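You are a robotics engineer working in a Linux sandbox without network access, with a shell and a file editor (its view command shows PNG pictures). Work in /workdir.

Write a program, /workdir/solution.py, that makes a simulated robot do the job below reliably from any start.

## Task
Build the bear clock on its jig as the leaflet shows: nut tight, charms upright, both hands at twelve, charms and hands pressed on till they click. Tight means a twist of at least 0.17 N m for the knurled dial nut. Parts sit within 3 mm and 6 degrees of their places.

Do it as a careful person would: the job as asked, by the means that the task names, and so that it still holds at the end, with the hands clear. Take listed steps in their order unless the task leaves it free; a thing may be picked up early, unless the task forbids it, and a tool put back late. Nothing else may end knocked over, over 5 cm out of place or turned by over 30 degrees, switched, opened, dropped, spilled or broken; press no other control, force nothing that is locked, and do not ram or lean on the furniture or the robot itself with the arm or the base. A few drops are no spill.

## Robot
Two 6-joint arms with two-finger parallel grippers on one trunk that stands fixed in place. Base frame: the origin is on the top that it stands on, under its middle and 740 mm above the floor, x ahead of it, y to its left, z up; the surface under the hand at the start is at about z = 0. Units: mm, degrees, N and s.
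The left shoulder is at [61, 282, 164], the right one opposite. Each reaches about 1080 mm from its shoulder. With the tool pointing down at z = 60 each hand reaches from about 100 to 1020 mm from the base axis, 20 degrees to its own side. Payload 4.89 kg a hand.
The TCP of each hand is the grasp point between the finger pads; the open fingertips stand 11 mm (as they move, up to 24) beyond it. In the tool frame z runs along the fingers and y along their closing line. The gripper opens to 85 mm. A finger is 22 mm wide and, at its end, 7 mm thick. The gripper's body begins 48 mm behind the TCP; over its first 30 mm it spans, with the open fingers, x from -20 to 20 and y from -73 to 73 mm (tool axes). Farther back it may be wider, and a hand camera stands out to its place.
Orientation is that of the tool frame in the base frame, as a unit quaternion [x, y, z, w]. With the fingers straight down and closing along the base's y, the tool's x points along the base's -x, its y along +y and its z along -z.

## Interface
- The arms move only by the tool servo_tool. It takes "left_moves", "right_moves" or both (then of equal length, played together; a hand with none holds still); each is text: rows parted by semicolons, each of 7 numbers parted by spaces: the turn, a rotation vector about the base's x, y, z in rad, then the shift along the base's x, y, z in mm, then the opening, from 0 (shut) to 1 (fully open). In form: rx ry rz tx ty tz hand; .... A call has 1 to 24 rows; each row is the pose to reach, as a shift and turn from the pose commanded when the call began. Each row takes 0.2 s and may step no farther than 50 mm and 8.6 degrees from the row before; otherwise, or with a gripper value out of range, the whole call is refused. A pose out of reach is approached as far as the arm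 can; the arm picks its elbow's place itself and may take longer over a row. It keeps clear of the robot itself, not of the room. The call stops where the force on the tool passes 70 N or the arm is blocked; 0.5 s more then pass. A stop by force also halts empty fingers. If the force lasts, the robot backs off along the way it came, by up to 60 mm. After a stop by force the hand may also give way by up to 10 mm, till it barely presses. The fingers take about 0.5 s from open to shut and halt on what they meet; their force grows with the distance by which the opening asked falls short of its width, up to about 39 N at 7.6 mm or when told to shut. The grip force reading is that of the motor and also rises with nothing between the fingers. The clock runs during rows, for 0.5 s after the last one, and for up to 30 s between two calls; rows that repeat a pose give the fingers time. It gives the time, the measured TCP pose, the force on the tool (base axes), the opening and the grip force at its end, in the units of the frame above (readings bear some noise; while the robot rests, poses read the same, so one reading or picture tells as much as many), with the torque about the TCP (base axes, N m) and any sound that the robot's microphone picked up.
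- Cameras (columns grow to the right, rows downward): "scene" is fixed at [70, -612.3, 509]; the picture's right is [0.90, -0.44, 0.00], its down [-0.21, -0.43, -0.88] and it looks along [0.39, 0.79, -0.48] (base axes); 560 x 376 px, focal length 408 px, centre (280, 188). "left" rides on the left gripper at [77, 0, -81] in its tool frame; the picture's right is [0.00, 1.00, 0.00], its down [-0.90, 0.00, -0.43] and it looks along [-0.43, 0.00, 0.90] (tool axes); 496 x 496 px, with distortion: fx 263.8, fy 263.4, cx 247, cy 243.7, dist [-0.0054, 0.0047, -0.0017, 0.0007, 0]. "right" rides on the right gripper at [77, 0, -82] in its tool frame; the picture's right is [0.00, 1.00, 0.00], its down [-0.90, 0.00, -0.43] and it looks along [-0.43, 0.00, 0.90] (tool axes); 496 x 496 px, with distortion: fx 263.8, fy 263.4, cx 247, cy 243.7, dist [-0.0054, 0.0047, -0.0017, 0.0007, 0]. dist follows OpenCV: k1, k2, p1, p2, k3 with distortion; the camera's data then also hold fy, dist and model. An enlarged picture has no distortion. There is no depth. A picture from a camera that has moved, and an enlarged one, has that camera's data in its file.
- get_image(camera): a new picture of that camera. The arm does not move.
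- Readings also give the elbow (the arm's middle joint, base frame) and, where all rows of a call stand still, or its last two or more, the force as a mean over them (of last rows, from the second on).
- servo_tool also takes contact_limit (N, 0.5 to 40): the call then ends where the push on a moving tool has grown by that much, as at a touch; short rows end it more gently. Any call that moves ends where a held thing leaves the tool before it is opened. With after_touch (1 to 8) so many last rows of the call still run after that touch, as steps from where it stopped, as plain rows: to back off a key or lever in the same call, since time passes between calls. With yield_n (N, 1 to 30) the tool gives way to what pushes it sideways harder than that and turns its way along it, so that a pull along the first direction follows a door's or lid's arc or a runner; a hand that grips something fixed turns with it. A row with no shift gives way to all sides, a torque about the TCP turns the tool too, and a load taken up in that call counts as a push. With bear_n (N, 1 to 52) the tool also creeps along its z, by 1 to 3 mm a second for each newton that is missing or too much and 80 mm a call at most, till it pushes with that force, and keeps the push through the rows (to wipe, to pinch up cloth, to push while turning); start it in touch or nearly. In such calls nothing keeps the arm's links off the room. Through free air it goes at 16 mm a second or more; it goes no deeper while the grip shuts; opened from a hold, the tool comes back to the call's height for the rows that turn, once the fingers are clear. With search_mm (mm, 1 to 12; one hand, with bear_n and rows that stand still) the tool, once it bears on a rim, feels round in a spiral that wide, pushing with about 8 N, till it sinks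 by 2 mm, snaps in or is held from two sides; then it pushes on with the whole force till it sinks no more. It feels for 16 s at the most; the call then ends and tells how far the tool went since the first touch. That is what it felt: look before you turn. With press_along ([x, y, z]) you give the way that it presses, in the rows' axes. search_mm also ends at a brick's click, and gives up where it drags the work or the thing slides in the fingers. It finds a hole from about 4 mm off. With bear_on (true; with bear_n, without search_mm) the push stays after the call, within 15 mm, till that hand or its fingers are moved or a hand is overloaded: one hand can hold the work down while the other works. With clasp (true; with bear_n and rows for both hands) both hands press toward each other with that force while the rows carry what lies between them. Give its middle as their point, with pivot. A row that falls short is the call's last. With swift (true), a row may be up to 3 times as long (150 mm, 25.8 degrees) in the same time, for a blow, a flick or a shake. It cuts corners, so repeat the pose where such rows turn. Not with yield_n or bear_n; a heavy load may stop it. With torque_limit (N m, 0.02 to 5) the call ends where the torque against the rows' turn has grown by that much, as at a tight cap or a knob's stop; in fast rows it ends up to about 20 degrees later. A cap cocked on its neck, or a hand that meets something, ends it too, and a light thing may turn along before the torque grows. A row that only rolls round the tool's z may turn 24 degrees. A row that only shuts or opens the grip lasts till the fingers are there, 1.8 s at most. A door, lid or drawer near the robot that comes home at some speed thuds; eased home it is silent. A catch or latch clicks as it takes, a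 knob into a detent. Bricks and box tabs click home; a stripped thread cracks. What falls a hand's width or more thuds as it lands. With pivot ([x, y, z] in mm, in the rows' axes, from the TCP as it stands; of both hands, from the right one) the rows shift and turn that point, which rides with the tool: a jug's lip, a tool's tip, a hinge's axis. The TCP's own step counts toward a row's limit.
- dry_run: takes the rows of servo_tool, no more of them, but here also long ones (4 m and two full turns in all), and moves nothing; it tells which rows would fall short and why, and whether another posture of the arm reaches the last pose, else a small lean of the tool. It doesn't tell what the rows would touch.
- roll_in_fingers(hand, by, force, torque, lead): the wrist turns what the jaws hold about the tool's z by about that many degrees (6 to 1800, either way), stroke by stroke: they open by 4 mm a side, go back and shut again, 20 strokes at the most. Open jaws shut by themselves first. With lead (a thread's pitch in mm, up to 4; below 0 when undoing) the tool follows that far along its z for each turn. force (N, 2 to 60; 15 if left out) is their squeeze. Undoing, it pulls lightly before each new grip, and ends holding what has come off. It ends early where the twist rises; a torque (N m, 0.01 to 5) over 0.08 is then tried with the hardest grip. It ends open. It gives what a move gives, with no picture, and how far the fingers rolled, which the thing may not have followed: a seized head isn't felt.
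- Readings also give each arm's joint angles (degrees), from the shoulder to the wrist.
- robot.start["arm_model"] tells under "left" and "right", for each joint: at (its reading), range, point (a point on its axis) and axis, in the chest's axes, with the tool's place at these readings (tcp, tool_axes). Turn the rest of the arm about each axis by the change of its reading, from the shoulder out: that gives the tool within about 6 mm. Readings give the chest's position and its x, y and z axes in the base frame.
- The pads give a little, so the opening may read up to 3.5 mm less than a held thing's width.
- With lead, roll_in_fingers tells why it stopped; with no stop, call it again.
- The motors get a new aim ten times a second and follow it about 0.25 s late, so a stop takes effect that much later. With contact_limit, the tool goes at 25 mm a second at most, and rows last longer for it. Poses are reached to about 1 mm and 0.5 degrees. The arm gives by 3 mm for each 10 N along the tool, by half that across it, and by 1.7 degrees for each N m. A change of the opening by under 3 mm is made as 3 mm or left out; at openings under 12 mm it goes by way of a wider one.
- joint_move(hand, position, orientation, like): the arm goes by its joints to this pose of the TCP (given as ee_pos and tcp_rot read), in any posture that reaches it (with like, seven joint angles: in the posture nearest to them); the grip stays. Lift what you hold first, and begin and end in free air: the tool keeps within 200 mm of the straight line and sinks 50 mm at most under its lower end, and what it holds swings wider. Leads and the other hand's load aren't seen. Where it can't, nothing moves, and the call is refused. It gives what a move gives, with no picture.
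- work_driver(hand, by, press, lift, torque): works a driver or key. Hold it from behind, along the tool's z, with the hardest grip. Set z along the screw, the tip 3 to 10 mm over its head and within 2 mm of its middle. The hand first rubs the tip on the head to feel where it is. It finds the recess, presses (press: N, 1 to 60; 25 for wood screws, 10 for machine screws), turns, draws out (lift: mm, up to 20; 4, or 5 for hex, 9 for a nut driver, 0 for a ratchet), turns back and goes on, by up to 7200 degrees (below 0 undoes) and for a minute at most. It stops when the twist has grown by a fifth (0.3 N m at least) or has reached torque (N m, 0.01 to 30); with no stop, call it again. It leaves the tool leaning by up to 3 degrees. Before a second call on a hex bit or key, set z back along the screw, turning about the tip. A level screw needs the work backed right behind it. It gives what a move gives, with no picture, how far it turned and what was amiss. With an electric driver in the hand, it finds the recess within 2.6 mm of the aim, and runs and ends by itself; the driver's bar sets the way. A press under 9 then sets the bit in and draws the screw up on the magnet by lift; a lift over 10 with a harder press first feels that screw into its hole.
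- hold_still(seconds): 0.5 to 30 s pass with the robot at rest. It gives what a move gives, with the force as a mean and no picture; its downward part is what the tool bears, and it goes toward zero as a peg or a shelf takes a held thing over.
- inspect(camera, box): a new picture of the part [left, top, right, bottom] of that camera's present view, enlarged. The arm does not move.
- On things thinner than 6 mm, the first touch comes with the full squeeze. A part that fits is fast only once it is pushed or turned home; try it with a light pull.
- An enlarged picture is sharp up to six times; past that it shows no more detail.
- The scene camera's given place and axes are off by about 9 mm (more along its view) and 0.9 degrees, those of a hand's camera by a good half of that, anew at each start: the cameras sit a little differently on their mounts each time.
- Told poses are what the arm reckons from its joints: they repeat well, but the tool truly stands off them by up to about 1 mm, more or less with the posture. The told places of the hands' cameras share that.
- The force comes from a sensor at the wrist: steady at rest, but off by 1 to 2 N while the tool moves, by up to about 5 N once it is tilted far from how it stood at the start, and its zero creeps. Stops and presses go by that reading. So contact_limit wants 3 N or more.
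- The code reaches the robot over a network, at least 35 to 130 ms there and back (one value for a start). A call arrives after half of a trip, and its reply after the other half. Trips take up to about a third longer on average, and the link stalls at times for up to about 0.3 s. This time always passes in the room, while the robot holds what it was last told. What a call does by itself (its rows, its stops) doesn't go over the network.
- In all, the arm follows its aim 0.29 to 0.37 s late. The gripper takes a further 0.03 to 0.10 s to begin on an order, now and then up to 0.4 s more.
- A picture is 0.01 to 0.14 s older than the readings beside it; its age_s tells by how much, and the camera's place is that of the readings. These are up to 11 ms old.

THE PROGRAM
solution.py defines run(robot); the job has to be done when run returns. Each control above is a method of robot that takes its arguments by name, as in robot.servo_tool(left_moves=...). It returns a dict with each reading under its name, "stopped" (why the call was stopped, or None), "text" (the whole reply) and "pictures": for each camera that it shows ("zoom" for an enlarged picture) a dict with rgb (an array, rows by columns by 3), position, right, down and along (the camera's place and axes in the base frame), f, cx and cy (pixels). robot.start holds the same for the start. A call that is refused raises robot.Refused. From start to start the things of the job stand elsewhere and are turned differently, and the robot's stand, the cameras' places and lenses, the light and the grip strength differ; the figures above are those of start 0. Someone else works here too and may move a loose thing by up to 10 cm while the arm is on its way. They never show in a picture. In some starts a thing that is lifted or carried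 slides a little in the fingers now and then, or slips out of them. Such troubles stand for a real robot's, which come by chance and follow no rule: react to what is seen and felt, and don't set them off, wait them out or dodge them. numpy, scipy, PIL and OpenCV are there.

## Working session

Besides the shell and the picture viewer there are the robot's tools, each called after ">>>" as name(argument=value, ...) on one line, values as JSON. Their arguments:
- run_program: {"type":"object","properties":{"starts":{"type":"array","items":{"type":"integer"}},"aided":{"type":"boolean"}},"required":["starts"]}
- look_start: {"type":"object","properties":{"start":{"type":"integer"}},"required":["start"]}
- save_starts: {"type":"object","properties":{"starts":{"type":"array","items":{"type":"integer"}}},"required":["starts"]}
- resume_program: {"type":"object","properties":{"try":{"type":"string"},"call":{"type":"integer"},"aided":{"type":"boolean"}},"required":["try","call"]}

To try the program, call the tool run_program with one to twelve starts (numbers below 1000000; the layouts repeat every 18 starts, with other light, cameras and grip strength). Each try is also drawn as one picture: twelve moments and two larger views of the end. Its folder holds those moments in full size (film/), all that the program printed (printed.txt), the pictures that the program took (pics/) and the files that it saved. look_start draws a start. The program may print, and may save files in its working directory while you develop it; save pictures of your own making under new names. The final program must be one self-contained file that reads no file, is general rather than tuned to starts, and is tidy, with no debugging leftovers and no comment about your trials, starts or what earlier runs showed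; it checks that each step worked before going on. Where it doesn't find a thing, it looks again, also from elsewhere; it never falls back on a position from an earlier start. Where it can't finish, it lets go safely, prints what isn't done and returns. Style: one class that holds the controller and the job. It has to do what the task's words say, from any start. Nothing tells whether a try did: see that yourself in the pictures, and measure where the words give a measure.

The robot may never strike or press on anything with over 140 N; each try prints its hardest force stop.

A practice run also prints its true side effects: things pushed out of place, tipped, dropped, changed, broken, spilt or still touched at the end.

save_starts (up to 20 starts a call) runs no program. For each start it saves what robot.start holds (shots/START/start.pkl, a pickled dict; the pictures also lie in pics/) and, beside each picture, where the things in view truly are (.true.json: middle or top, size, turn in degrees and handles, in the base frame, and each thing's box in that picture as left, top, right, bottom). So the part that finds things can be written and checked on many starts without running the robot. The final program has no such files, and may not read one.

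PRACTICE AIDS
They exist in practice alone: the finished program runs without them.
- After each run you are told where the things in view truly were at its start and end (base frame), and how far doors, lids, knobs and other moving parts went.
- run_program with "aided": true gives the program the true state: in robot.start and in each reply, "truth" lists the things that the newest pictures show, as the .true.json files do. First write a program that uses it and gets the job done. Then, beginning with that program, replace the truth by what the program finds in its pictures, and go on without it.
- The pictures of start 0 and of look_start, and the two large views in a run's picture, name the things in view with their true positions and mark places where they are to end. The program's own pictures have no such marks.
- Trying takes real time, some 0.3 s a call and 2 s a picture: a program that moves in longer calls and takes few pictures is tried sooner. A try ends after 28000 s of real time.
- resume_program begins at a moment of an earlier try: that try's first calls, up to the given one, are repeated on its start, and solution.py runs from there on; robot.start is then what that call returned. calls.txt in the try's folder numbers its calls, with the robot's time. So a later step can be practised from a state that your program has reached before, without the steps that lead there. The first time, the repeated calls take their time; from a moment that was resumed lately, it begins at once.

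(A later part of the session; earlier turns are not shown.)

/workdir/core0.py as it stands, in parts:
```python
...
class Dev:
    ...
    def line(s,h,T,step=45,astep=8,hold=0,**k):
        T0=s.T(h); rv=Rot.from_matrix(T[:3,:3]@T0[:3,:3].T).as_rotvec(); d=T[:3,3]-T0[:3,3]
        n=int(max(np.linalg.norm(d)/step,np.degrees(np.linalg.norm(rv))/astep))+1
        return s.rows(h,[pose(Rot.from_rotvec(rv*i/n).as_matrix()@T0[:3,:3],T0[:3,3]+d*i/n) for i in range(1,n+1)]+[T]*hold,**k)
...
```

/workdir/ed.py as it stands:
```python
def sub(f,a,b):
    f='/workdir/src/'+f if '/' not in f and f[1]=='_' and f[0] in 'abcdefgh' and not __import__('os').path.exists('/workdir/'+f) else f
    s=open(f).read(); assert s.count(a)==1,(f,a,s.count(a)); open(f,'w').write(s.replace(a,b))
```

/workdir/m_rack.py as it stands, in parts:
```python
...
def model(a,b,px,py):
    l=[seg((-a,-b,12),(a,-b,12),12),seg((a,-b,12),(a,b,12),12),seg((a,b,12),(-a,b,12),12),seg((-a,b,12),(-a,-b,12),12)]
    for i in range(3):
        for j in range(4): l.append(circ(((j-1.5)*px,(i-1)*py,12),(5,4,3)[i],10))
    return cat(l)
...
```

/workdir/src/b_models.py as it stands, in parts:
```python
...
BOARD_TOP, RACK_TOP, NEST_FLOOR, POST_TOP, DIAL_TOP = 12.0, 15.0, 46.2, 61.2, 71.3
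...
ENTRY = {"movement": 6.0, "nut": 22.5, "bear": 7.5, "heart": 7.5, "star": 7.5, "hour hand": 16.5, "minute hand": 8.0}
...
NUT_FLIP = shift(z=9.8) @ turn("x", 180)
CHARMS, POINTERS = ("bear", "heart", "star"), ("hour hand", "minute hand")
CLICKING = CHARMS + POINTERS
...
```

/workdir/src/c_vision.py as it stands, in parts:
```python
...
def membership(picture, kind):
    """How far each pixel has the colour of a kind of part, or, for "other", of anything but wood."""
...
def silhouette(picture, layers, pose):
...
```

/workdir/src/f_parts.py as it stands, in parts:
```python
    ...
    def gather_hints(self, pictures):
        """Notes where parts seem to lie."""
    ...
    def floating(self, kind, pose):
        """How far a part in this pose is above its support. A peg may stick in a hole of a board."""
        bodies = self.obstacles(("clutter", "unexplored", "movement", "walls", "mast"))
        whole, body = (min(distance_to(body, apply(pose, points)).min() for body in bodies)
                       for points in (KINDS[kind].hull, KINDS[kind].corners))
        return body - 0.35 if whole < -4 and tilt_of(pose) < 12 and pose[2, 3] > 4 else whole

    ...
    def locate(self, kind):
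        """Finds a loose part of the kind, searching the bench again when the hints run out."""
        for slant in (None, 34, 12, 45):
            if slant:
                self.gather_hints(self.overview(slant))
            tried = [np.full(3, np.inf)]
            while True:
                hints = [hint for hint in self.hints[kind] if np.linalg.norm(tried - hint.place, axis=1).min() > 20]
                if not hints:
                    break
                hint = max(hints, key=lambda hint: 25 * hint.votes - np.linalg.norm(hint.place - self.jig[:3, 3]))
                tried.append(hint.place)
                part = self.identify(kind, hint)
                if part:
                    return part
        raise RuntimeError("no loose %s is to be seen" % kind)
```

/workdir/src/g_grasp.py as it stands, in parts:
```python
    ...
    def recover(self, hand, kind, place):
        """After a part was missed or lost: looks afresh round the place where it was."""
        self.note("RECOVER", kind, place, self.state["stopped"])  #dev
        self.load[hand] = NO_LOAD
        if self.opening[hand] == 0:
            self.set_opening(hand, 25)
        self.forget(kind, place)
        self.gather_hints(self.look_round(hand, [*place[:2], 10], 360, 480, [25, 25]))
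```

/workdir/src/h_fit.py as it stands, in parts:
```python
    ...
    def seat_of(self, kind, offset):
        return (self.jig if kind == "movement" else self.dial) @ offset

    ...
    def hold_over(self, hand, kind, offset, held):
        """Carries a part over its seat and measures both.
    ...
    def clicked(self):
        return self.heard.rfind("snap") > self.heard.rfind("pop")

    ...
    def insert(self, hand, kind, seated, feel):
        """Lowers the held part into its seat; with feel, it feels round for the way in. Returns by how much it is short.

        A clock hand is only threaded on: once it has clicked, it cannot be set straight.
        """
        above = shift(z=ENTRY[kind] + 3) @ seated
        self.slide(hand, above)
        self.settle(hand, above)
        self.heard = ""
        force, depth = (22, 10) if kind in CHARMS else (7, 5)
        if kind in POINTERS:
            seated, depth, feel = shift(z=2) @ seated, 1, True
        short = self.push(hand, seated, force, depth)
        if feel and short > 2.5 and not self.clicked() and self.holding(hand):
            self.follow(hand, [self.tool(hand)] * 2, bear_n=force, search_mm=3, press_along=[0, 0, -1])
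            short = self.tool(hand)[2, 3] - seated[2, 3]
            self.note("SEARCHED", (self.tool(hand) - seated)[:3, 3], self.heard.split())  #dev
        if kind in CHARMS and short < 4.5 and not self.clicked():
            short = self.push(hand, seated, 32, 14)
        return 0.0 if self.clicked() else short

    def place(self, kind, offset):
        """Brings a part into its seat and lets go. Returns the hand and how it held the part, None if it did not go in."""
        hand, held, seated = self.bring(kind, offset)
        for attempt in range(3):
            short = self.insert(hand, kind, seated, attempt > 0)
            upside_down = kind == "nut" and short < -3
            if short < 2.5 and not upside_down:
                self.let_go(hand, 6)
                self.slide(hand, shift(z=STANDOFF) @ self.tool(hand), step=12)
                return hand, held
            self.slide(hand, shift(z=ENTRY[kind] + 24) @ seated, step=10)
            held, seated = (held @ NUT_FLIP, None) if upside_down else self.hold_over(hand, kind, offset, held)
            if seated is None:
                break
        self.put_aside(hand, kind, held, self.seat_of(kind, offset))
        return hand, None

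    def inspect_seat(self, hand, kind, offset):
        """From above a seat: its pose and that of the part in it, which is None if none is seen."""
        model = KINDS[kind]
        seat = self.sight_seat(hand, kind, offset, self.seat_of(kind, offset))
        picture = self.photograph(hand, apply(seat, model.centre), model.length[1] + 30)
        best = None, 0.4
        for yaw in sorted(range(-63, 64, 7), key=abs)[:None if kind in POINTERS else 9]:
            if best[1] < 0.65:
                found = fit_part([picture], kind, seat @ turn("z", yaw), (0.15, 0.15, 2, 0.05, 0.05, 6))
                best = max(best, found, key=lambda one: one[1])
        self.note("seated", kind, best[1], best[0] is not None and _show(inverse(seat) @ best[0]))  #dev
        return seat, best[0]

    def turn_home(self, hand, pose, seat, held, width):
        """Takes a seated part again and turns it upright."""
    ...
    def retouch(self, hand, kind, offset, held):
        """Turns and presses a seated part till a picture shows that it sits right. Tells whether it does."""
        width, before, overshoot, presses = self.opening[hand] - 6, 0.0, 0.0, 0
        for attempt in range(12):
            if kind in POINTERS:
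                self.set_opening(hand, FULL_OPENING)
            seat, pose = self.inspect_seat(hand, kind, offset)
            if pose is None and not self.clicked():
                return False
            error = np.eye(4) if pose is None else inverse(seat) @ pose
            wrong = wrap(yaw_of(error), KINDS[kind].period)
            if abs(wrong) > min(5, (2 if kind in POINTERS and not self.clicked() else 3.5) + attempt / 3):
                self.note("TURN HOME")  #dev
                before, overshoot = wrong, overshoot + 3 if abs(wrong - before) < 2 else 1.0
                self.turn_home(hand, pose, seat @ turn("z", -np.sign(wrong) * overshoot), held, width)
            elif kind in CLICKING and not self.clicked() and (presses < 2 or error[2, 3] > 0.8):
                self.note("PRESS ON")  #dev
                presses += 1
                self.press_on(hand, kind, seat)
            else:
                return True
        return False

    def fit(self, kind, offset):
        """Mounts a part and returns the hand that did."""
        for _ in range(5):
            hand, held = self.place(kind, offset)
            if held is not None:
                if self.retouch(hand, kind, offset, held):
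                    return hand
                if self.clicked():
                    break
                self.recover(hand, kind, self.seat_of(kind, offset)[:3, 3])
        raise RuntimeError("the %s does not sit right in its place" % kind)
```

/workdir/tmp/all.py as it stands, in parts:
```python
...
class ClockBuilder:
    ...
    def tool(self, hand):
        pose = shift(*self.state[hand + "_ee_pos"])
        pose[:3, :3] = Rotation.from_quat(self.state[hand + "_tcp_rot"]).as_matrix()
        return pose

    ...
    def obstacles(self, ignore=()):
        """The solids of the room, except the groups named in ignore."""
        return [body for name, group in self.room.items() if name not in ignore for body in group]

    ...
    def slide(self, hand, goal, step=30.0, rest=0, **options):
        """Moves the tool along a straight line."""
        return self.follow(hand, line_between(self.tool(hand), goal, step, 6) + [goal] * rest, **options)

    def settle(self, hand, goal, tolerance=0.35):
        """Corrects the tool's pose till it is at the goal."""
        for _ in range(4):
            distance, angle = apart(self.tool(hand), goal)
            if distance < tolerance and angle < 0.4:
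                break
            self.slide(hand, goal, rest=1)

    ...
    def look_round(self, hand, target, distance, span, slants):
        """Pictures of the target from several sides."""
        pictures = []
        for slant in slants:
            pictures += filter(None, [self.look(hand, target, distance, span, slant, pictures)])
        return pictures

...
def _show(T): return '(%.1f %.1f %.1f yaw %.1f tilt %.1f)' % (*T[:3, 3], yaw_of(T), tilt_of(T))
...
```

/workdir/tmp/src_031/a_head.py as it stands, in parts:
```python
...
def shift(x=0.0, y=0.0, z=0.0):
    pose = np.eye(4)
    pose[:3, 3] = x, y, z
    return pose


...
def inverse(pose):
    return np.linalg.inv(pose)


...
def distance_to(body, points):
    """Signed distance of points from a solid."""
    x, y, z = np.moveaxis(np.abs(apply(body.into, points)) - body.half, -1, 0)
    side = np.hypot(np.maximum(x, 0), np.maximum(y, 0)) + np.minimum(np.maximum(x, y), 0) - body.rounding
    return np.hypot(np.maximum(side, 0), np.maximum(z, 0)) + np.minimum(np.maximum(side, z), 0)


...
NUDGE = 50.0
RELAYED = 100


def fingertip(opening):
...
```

View /workdir/tmp/a.png

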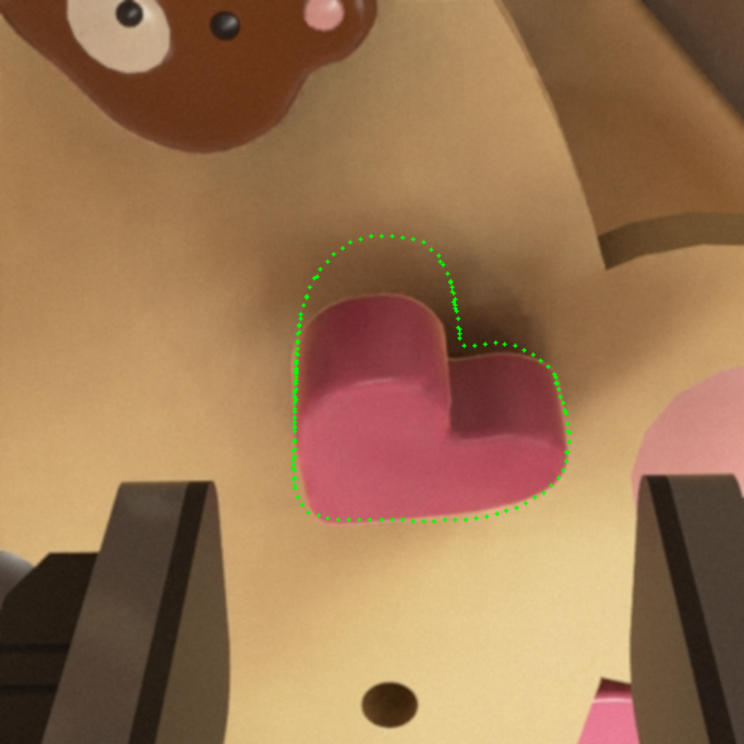

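```bash
cd /workdir && cat runs/03[01]_start*/log.txt runs/043_start*/log.txt | awk '$3=="base"{b=int($4*10); h[b]++} END{for(i=0;i<=10;i++) printf "%d:%d ", i, h[i]; print ""}'; grep -l -E "base 0\.[0-3]" runs/0[34]*_start*/log.txt; sed -n 1,279p src/d_motion.py
```

```text
0:2 1:4 2:1 3:0 4:0 5:5 6:55 7:70 8:162 9:912 10:63 
runs/043_start124/log.txt


class ClockBuilder:
    """Controls the two arms and builds the clock."""

    def __init__(self, robot):
        self.robot = robot
        self.state = robot.start
        self.at_rest, self.heard = True, ""
        self.random = np.random.default_rng(0)
        self.opening = {hand: FULL_OPENING for hand in SIDE}
        self.load = {hand: NO_LOAD for hand in SIDE}
        self.trail = {hand: [] for hand in SIDE}
        self.mount, self.lens, self.mount_error, self.overviews, self.tint = {}, {}, {}, {}, {}
        for hand in SIDE:
            shown = robot.start["pictures"][hand]
            self.mount[hand] = inverse(self.tool(hand)) @ camera_pose(shown)
            self.lens[hand] = shown["f"], np.array([shown["cx"], shown["cy"]])
            self.mount_error[hand] = np.eye(4)
            self.overviews[hand] = [shown["rgb"]]
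        self.calibrated = set()
        self.room = {"table": [solid(np.eye(4), 3000, 3000, -100, 0)], "mast": MAST, "mounted": [],
                     "clutter": [solid(np.eye(4), 3000, 3000, 0, 28)], "unexplored": unexplored(-3000, 3000),
                     "walls": walls(800, self.tool("right")[1, 3] - 300, self.tool("left")[1, 3] + 300)}
        self.main = self.active = "left"
        self.jig = self.rack = self.dial = None
        self.block_known = False
        self.hints = {kind: [] for kind in KINDS}
        self.nut_face = np.array([0.0, 0.0, 1.0])
        self.bench, self.mounted, self.failed_grips, self.unconfirmed = [], [], [], []
        self.done = []  #dev

    # ------------------------------------------------------------------------ readings

    def command(self, name, **arguments):
        reply = getattr(self.robot, name)(**arguments)
        if "left_ee_pos" in reply:
            self.state, self.at_rest = reply, name == "hold_still"
        self.heard += str(reply.get("heard") or "") + " "
        return reply

    def tool(self, hand):
        pose = shift(*self.state[hand + "_ee_pos"])
        pose[:3, :3] = Rotation.from_quat(self.state[hand + "_tcp_rot"]).as_matrix()
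        return pose

    def joints(self, hand):
        read = np.delete(np.array(self.state[hand + "_joint angles"], float), 2)
        solved = joints_for(hand, self.tool(hand))[0]
        return solved if np.abs(solved - read).max() < 5 else read

    def width(self, hand):
        return self.state[hand + "_gripper_width"]

    # ------------------------------------------------------------------------ keeping clear

    def obstacles(self, ignore=()):
        """The solids of the room, except the groups named in ignore."""
        return [body for name, group in self.room.items() if name not in ignore for body in group]

    def spheres(self, hand, joints, opening, load):
        tools, links = arm_at(hand, joints)
        local = np.vstack([gripper_spheres(opening), load])
        return np.concatenate([links, apply_each(tools, local[:, :3])], 1), np.r_[LINKS[:, 5], local[:, 3]]

    def clearance(self, hand, joints, bodies, opening=None, load=None, other=PARKED):
        """For each row of joint angles, how far the arm stays from the bodies, itself and the other arm."""
        joints = np.reshape(joints, (-1, 6))
        result = np.full(len(joints), -np.inf)
        out = (UPPER_ARM * np.sin(np.radians(joints[:, 1])) + FOREARM * np.sin(np.radians(joints[:, 1:3].sum(1)))
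               + WRIST * np.cos(np.radians(joints[:, 1:3].sum(1) - joints[:, 3])))
        valid = ((joints >= JOINT_LOW) & (joints <= JOINT_HIGH)).all(1) & (out > 60)
        if not valid.any():
            return result
        centres, radii = self.spheres(hand, joints[valid], self.width(hand) if opening is None else opening,
                                      self.load[hand] if load is None else load)
        gaps = [(distance_to(body, centres[:, WRIST_ON:]) - radii[WRIST_ON:]).min(1) - PEDESTAL_MARGIN for body in PEDESTALS]
        gaps += [distance_to(body, centres[:, 0]) - HEEL_RADIUS for body in self.room["mounted"]]
        for body in bodies:
            near = distance_to(body, centres[:, len(LINKS) - 1]) < (np.inf if body.half[2] > 20 or len(self.load[hand]) > 30 else 260)
            gaps.append(np.full(len(centres), np.inf))
            gaps[-1][near] = (distance_to(body, centres[near]) - radii).min(1, initial=np.inf)
        link = np.r_[LINKS[:, 6], np.full(len(radii) - len(LINKS), 4)]
        inner, outer = link <= 1, (link >= 2) & (radii > 7)
        pairs = np.linalg.norm(centres[:, inner, None] - centres[:, None, outer], axis=3) - radii[inner, None] - radii[outer]
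        gaps.append(pairs[:, link[outer] - link[inner, None] >= 2].min(1) - SELF_MARGIN)
        others, other_radii = self.spheres(OTHER[hand], other, self.width(OTHER[hand]), self.load[OTHER[hand]])
        mine, theirs = radii > 7, other_radii > 7
        pairs = np.linalg.norm(centres[:, mine, None] - others[0, theirs], axis=3)
        gaps.append((pairs - radii[mine, None] - other_radii[theirs]).min((1, 2)) - SELF_MARGIN)
        result[valid] = np.min(gaps, 0)
        return result

    def route(self, hand, goal, ignore=()):
        """Postures from the present one to the goal, with clear joint-space lines between them."""
        start, bodies, other = self.joints(hand), self.obstacles(ignore), self.joints(OTHER[hand])
        ends = self.clearance(hand, [start, goal], bodies, other=other)
        known = {}

        def clear(a, b):
            key = a.tobytes() + b.tobytes()
            if key not in known:
                postures = np.linspace(a, b, 2 * steps_between(hand, a, b, 36, 8) + 1)
                need = np.full(len(postures), 12.0)
                for end, gap in zip((start, goal), ends):
                    need = np.minimum(need, gap - 1 + np.abs(postures - end).max(1) / 2)
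                known[key] = (self.clearance(hand, postures, bodies, other=other) >= need).all()
            return known[key]

        def displaced(posture, offset):
            return joints_for(hand, shift(*offset) @ arm_at(hand, posture)[0][0])[0]

        def detours():
            yield []
            for height in (30, 60, 100, 160, 240):
                over_start, over_goal = displaced(start, (0, 0, height)), displaced(goal, (0, 0, height))
                yield from ([over_goal], [over_start], [over_start, over_goal])
            for attempt in range(400):
                if attempt == 100:
                    yield from (self.trail[hand][:count] for count in range(1, len(self.trail[hand]) + 1))
                shares = self.random.uniform([0, 0.2, 0.75], [0.25, 0.8, 1])[self.random.random(3) < 0.7]
                yield [displaced(start + (goal - start) * share, self.random.normal([0, 0, 50], 40 + attempt / 3))
                       for share in shares]

        for stops in detours():
            path = [start, *stops, goal]
            if (self.clearance(hand, stops, bodies, other=other) > 0).all() and all(map(clear, path, path[1:])):
                return path
        return None

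    # ------------------------------------------------------------------------ moving

    def rows(self, hand, poses):
        """Tool poses as the argument of a move."""
        now = self.tool(hand)
        rows = [[*rotation_between(now, pose), *(pose - now)[:3, 3], self.opening[hand] / FULL_OPENING] for pose in poses]
        return {hand + "_moves": ";".join(" ".join("%.5f" % number for number in row) for row in rows)}

    def attainable(self, hand, poses):
        """Asks the robot whether the tool would get to the poses from where it is."""
        reply = self.command("dry_run", **self.rows(hand, poses))
        if "fall short" in reply["text"]: self.note("DRY", reply["text"][:200])  #dev
        return "fall short" not in reply["text"]

    def follow(self, hand, poses, **options):
        """Sends tool poses as rows. Returns why the arm stopped early, or None."""
        while poses:
            poses = line_between(self.tool(hand), poses[0], 48, 8.3) + poses[1:]
            sent, poses = poses[:ROWS], poses[ROWS:]
            reply = self.command("servo_tool", **self.rows(hand, sent), **options)
            if reply["stopped"]:
                return reply["stopped"]
            distance, angle = apart(self.tool(hand), sent[-1])
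            if distance > 15 or angle > 5:
                return "fell short"
        return None

    def slide(self, hand, goal, step=30.0, rest=0, **options):
        """Moves the tool along a straight line."""
        return self.follow(hand, line_between(self.tool(hand), goal, step, 6) + [goal] * rest, **options)

    def settle(self, hand, goal, tolerance=0.35):
        """Corrects the tool's pose till it is at the goal."""
        for _ in range(4):
            distance, angle = apart(self.tool(hand), goal)
            if distance < tolerance and angle < 0.4:
                break
            self.slide(hand, goal, rest=1)

    def set_opening(self, hand, opening):
        self.opening[hand] = min(opening, FULL_OPENING)
        self.follow(hand, [self.tool(hand)] * 2)

    def move_joints(self, hand, goal, ignore=(), pace=1.0):
        """Takes a clear way to a posture and tells whether the arm got there."""
        path = self.route(hand, goal, ignore)
        if path is None:
            self.note("no route", hand, goal)  #dev
            return False
        poses, self.trail[hand] = [], (path[-2::-1] + self.trail[hand])[:20]
        for a, b in zip(path, path[1:]):
            leg = list(arm_at(hand, np.linspace(a, b, steps_between(hand, a, b, 44 * pace, 7.6 * pace) + 1)[1:])[0])
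            poses += leg + leg[-1:]
        start, stopped = self.tool(hand), self.follow(hand, poses)
        distance, angle = apart(self.tool(hand), poses[-1])
        if stopped or distance > 4 or angle > 2: self.note("MOVE FAILED", hand, stopped, distance, angle, self.state["text"][-400:])  #dev
        if stopped and ("blocked" in stopped or "force" in stopped):
            passed = int(np.argmin([np.dot(apart(self.tool(hand), pose), (1, 6)) for pose in poses]))
            self.follow(hand, [start, *poses][passed::-1][:4])
        return not stopped and distance < 4 and angle < 2

    def park(self, hand):
        if np.abs(self.joints(hand) - PARKED).max() > 3 and not self.move_joints(hand, PARKED):
            self.retreat(hand)
            if not self.move_joints(hand, PARKED):
                raise RuntimeError("the %s arm finds no way out of the work area" % hand)

    def travel(self, hand, goal, ignore=(), pace=1.0):
        """Takes the tool to a pose, with the other arm parked, and tells whether it got there."""
        self.park(OTHER[hand])
        self.active = hand
        return self.move_joints(hand, joints_for(hand, goal)[0], ignore, pace)

    def retreat(self, hand, distance=60.0, ignore=()):
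        """Backs the tool off, straight up or along its own axis, whichever keeps it clearer."""
        now, bodies = self.tool(hand), self.obstacles(ignore)
        goals = [shift(z=distance) @ now, now @ shift(z=-distance), shift(z=distance / 2) @ now, now @ shift(z=-distance / 2)]
        gaps = self.clearance(hand, joints_for(hand, goals), bodies)
        self.slide(hand, goals[np.argmax(np.minimum(gaps, 5))], step=20)

    # ------------------------------------------------------------------------ looking

    def photograph(self, hand, target, span):
        """A picture from the hand's camera, enlarged to a span (mm) round the target."""
        if not self.at_rest:
            self.command("hold_still", seconds=0.5)
        focal, centre = self.lens[hand]
        seen = apply(inverse(self.tool(hand) @ self.mount[hand] @ self.mount_error[hand]), target)
        half = int(np.clip(span / 2 / seen[2] * focal, 42, PICTURE / 2))
        left, top = np.clip(seen[:2] / seen[2] * focal + centre, half, PICTURE - half).astype(int) - half
        box = [int(left), int(top), int(left + 2 * half), int(top + 2 * half)]
        shown = self.command("inspect", camera=hand, box=box)["pictures"]["zoom"]
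        picture = Record(hand=hand, rgb=np.asarray(shown["rgb"]), told=camera_pose(shown), focal=shown["f"],
                         centre=np.array([shown["cx"], shown["cy"]]) - 0.5, tool=self.tool(hand), opening=self.width(hand),
                         joints={name: self.joints(name) for name in SIDE}, fields={})
        if hand not in self.tint or span > 500:
            self.overviews[hand].append(picture.rgb)
            self.tint[hand] = table_tint(self.overviews[hand])
        picture.camera = picture.told @ self.mount_error[hand]
        self.keep(picture, target)  #dev
        picture.colours = colours(picture.rgb, self.tint[hand])
        picture.smooth = cv2.GaussianBlur(picture.rgb.astype(np.float32), (0, 0), 0.8)
        picture.robot = robot_mask(picture)
        return picture

    def viewpoints(self, hand, target, distance, span, slant, unlike=()):
        """Clear tool poses that see the target, the best first.

        The line of sight is wanted at the slant from the vertical, and away from the lines of
        the pictures in unlike.
        """
        mount = self.mount[hand] @ self.mount_error[hand]
        above_fingers = min(18.0, np.degrees(span / 2 / distance))
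        sight = (mount @ turn("x", above_fingers))[:3, 2]
        level = np.degrees(np.arctan2(-sight[0], sight[2]))
        poses, costs = [], []
        for yaw, lean, stretch in product(range(-180, 180, 20), (-45, -32, -20, -8, 8, 20, 32, 45), (1.0, 1.3, 1.7)):
            pose = turn("z", yaw) @ turn("y", level - lean) @ DOWN
            line = pose[:3, :3] @ sight
            poses.append(shift(*(target - distance * stretch * line - pose[:3, :3] @ mount[:3, 3])) @ pose)
            angles = [np.degrees(np.arccos(min(1, line @ unit(target - other.camera[:3, 3])))) for other in unlike]
            costs.append(abs(abs(lean) - slant) / 15 + 5 * (stretch - 1) + max(0, 35 - min(angles, default=35)) / 5)
        joints = joints_for(hand, poses)
        effort = np.abs(joints - self.joints(hand)).max(1) / 100 + np.abs(joints[:, 5]) / 200
        bodies = self.obstacles()
        tall = self.obstacles(("unexplored", "clutter", "movement")) + PEDESTALS
        for index in np.argsort(costs + effort)[:np.isfinite(effort).sum()]:
            if self.clearance(hand, joints[index], bodies)[0] < 12:
                continue
            ray = np.linspace(apply(poses[index], mount[:3, 3]), target + [0, 0, 15], 30)[:-2]
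            links = np.vstack([arm_at(hand, joints[index])[1][0, :WRIST_ON], arm_at(OTHER[hand], PARKED)[1][0, :WRIST_ON]])
            if (np.linalg.norm(ray[:, None] - links, axis=2).min() > 75
                    and all(distance_to(body, ray).min() > 5 for body in tall)):
                yield poses[index]

    def look(self, hand, target, distance, span, slant=25, unlike=()):
        """Moves the hand to see the target and returns a picture, or None where it cannot."""
        target = np.array(target, float)
        for _, pose in zip(range(3), self.viewpoints(hand, target, distance, span, slant, unlike)):
            if self.travel(hand, pose):
                return self.photograph(hand, target, span)
        return None

    def look_round(self, hand, target, distance, span, slants):
        """Pictures of the target from several sides."""
        pictures = []
        for slant in slants:
            pictures += filter(None, [self.look(hand, target, distance, span, slant, pictures)])
        return pictures
```

```bash
cd /workdir && python3 - <<'E'
from ed import sub
G='/workdir/src/g_grasp.py'; H='/workdir/src/h_fit.py'; F='/workdir/src/f_parts.py'
sub(G,'''        self.gather_hints(self.look_round(hand, [*place[:2], 10], 360, 480, [25, 25]))''','''        line = np.array([(*place[:2], z) for z in range(120, -3, -2)], float)
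        inside = np.min([distance_to(body, line) for body in self.obstacles(IMAGINED)], 0) < 0
        self.gather_hints(self.look_round(hand, line[np.argmax(inside)] + [0, 0, 12], 360, 480, [25, 25]))''')
sub(F,'''        bodies = self.obstacles(("clutter", "unexplored", "movement", "walls", "mast"))
''','''        bodies = self.obstacles(IMAGINED)
''')
sub(F,'''        """Finds a loose part of the kind, searching the bench again when the hints run out."""
''','''        """Finds a loose part of the kind, searching the bench again when the hints run out. One on the clock comes first."""
        def promise(hint):
            distance = np.linalg.norm(hint.place - self.jig[:3, 3])
            return 25 * hint.votes - distance + 1e4 * (distance < 170 and hint.place[2] > DIAL_TOP)

''')
sub(F,'''max(hints, key=lambda hint: 25 * hint.votes - np.linalg.norm(hint.place - self.jig[:3, 3]))''','''max(hints, key=promise)''')
sub('/workdir/src/a_head.py','''RELAYED = 100
''','''RELAYED = 100
IMAGINED = ("clutter", "unexplored", "movement", "walls", "mast")
''')
sub(H,'''        self.slide(hand, above)
        self.settle(hand, above)
        self.heard = ""
''','''        self.heard = ""
        if self.slide(hand, above, step=5, contact_limit=6) and self.tool(hand)[2, 3] > above[2, 3] + 3:
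            self.note("SEAT BLOCKED", (self.tool(hand) - seated)[:3, 3])  #dev
            return np.inf
        self.settle(hand, above)
''')
sub(H,'''            held, seated = (held @ NUT_FLIP, None) if upside_down else self.hold_over(hand, kind, offset, held)
            if seated is None:
                break
''','''            held, seated = (held @ NUT_FLIP, None) if upside_down else self.hold_over(hand, kind, offset, held)
            if seated is None or short == np.inf:
                break
''')
sub(H,'''        self.note("seated", kind, best[1], best[0] is not None and _show(inverse(seat) @ best[0]))  #dev
''','''        self.note("seated", kind, best[1], best[0] is not None and _show(inverse(seat) @ best[0]))  #dev
        if best[0] is None and kind in CHARMS and membership(picture, kind)[silhouette(picture, model.layers, seat) > 0].mean() > 0.4:
            return seat, seat @ shift(z=ENTRY[kind])
''')
sub(H,'''"""From above a seat: its pose and that of the part in it, which is None if none is seen."""''','''"""From above a seat: its pose and that of the part in it, None if none is seen. A charm that leans counts as proud."""''')
sub(H,'''            elif kind in CLICKING and not self.clicked() and (presses < 2 or error[2, 3] > 0.8):
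                self.note("PRESS ON")  #dev
''','''            elif kind in CLICKING and not self.clicked() and (presses < 2 or error[2, 3] > 0.8):
                if presses == 4:
                    break
                self.note("PRESS ON")  #dev
''')
sub(H,'''            if held is not None:
                if self.retouch(hand, kind, offset, held):
                    return hand
                if self.clicked():
                    break
                self.recover(hand, kind, self.seat_of(kind, offset)[:3, 3])
''','''            if held is not None and self.retouch(hand, kind, offset, held):
                return hand
            if self.clicked():
                break
            self.recover(hand, kind, self.seat_of(kind, offset)[:3, 3])
''')
E
grep -n "def membership" -A22 src/c_vision.py; grep -n "def silhouette" -A14 src/c_vision.py; sed -n 95,166p src/b_models.py
```

```text
259:def membership(picture, kind):
260-    """How far each pixel has the colour of a kind of part, or, for "other", of anything but wood."""
261-    red, yellow, bright = np.moveaxis(picture.colours, 2, 0)
262-    brown = ramp(red - 0.5 * yellow, 0.06, 0.15) * ramp(bright, -1.7, -1.2)
263-    shaded_brass = ramp(yellow - 1.2 * np.abs(red), 0.25, 0.4)
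264-    shaded_pink = ramp(red - 2 * yellow, 0.35, 0.6) * ramp(red, 0.9, 0.7) * ramp(red, 0.1, 0.2)
265-    red, yellow = np.exp(red + 0.2) - 1, 1 - np.exp(-yellow - 0.25)
266-    brass = np.maximum(ramp(yellow - 0.9 * red, 0.22, 0.32), shaded_brass)
267-    grey = ramp(np.hypot(red, yellow), 0.19, 0.09)
268-    return {"bear": lambda: brown * ramp(yellow - 0.15 * red, 0.0, 0.04),
269-            "heart": lambda: np.maximum(ramp(red, 0.08, 0.2) * ramp(-yellow - 0.1 * red, -0.04, 0.04), shaded_pink),
270-            "star": lambda: ramp(-red, 0.0, 0.1) * ramp(-yellow, 0.0, 0.12),
271-            "nut": lambda: brass,
272-            "minute hand": lambda: ramp(red, 0.3, 0.55) * ramp(np.abs(yellow / np.maximum(red, 0.1)), 0.2, 0.1),
273-            "hour hand": lambda: grey * ramp(bright, 0.35, 0.15),
274-            "movement": lambda: np.maximum(grey, brass),
275-            "other": lambda: np.max([brown, brass, grey, ramp(-red, 0.0, 0.1)], 0)}[kind]().astype(np.float32)
276-
277-
278-def blobs(picture, kind, depth):
279-    """Outlines (pixels) of the patches of a kind's colour, for things about depth mm from the camera."""
280-    grain = picture.focal / depth
281-    soft = cv2.GaussianBlur(membership(picture, kind) * (1 - picture.robot), (0, 0), 0.6 * grain)
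292:def silhouette(picture, layers, pose):
293-    mask = np.zeros((PICTURE, PICTURE), np.uint8)
294-    for outline, *heights in layers:
295-        bottom, top = (project(picture, apply(pose, lifted(outline, z))) for z in heights)
296-        for face in [bottom, top, *np.stack([bottom, top, np.roll(top, 1, 0), np.roll(bottom, 1, 0)], 1)]:
297-            paint(mask, face, 255)
298-    return mask
299-
300-
301-def contour_edges(picture, shape, pose):
302-    """The edge points of a shape that form its contour in the picture, each with the outside on its left."""
303-    pixels = project(picture, apply(pose, shape.edges[:, :3]))
304-    normals = unit(project(picture, apply(pose, shape.edges[:, :3] + 0.1 * shape.edges[:, 3:])) - pixels)[:, ::-1] * [-1, 1]
305-    behind, ahead = sample(silhouette(picture, shape.layers, pose), pixels[:, None] + np.array([[-1.6], [1.6]]) * normals[:, None]).T / 255
306-    return np.c_[shape.edges[:, :3], shape.edges[:, 3:] * np.sign(behind - ahead)[:, None]][np.abs(behind - ahead) > 0.6]
BITES = ((5, 0), (3.2, 0), (1.5, 0), (3.5, 5), (3.5, -5), (2.2, 8.3), (2.2, -8.3))


def grips_on(outline, height, directions):
    """Ways to grip a part by an outline: the tool's pose on it, the width, the pitch and a cost.

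    directions holds a cost for each direction in which the fingers may close.
    """
    grips = []
    for direction, cost in directions.items():
        points = along(outline, 0, 400)[:, :2] @ turn("z", direction)[:2, :2]
        across, depth = points[np.abs(points[:, 0]) <= 11].T
        near, far = across[depth < depth.min() + 0.6], across[depth > depth.max() - 0.6]
        skew = max(0.0, near.min() - far.max(), far.min() - near.max())
        cost += skew + 2.5 * (max(np.ptp(near), np.ptp(far)) < 8)
        centred = turn("z", direction) @ shift(0, (depth.min() + depth.max()) / 2, height)
        for pitch, (bite, aside) in product(range(-130, 131, 10), BITES) if skew < 6 else ():
            pose = centred @ turn("y", pitch) @ DOWN @ shift(aside, 0, bite - fingertip(np.ptp(depth)))
            grips.append(Record(pose=pose, approach=pose, width=np.ptp(depth), pitch=pitch, plain=aside == 0,
                                cost=cost + (5 - bite + abs(aside)) / 2))
    return grips


def face_grips(height):
    """Ways to grip a hub that lies on its side, by its two faces."""
    poses = [shift(z=height / 2) @ turn("z", direction) @ turn("x", side) @ DOWN @ shift(z=3.5 - fingertip(height))
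             for direction, side in product(range(0, 360, 15), (90, -90))]
    return [Record(pose=pose, approach=pose, width=height, pitch=90, plain=False, cost=3.0) for pose in poses]


def askew(grip, roll):
    """The grip, approached with the pads off the part's plane by an angle: shutting them rights the part."""
    pads = shift(z=fingertip(grip.width) - 4)
    return Record(**{**vars(grip), "approach": grip.pose @ pads @ turn("x", roll) @ inverse(pads), "plain": False})


def shape_of(layers, spacing=1.0):
    edges = []
    for outline, low, high in layers:
        count = int(np.linalg.norm(outline - np.roll(outline, 1, 0), axis=1).sum() / spacing)
        edges += [along(outline, low, count), along(outline, high, count)]
        edges += [[[x, y, z, 0, 0, 1] for x, y in outline] for z in np.arange(low + 0.7, high, 1.4 * spacing)]
    return Record(layers=layers, edges=np.vstack(edges))


def part_model(layers, length, area, directions=dict.fromkeys(range(0, 360, 6), 0), peg=0.0, period=360, front=(), details=(), hub=False):
    corners = np.vstack([lifted(outline, z) for outline, *heights in layers for z in heights])
    middle = np.array([0, 0, np.mean(layers[0][1:])])
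    return Record(**vars(shape_of(layers, 1.6 if length[1] > 50 else 1.0)), length=length, area=area, period=period,
                  corners=corners, middle=middle, centre=(corners.min(0) + corners.max(0)) / 2,
                  hull=np.vstack([corners, lifted(ring(peg, 8), 0)]),
                  front=np.reshape(front, (-1, 6)), back=circle(peg, 0, 40)[:40 if peg else 0],
                  details=[shape_of(layers, 0.7) for layers in details],
                  grips=grips_on(layers[0][0], middle[2], directions) + face_grips(2 * middle[2]) * hub)


def rounded_square(half, radius):
    return np.vstack([ring(radius, 12, corner, 180 + 90 * index)[:4] for index, corner in enumerate(rectangle(half - radius, half - radius))])


SPINDLE = [(ring(5, 16), 23.3, 33.7), (ring(3.1, 12), 33.7, 45.1), (ring(1.5, 8), 45.1, 53.2)]
ACROSS_BLADE = {side + aslant: abs(aslant) / 6 for side in (90, 270) for aslant in (0, -12, 12, -24, 24)}
KINDS = {
    "movement": part_model([(rounded_square(28, 3), 2.9, 14.2), (rectangle(10.2, 11.7, (0, 37.7)), 3, 4), *SPINDLE],
                           (55, 115), (1500, 6500), {90: 0, 270: 0}, details=[SPINDLE]),
    "nut": part_model([(ring(12.35, 36), 0.6, 9.2)], (19, 36), (180, 800), dict.fromkeys(range(0, 360, 15), 0), period=1,
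                      front=np.vstack([circle(5.29, 10, 40), circle(11.5, 10, 60)])),
    "bear": part_model([(BEAR, 7.85, 16.3)], (22, 48), (220, 1400), peg=4.8, front=BEAR_FACE),
    "heart": part_model([(HEART, 7.85, 16.3)], (20, 44), (200, 1200), peg=3.8),
    "star": part_model([(STAR, 7.85, 16.3)], (20, 44), (200, 1200), peg=2.8, period=72),
    "hour hand": part_model([(ring(7.97, 28), 0, 9), (HOUR_BLADE, 0.2, 2.7)], (38, 70), (250, 850), ACROSS_BLADE,
                            front=np.vstack([circle(3.05, 9, 20), circle(7.97, 9, 28)]), hub=True),
```

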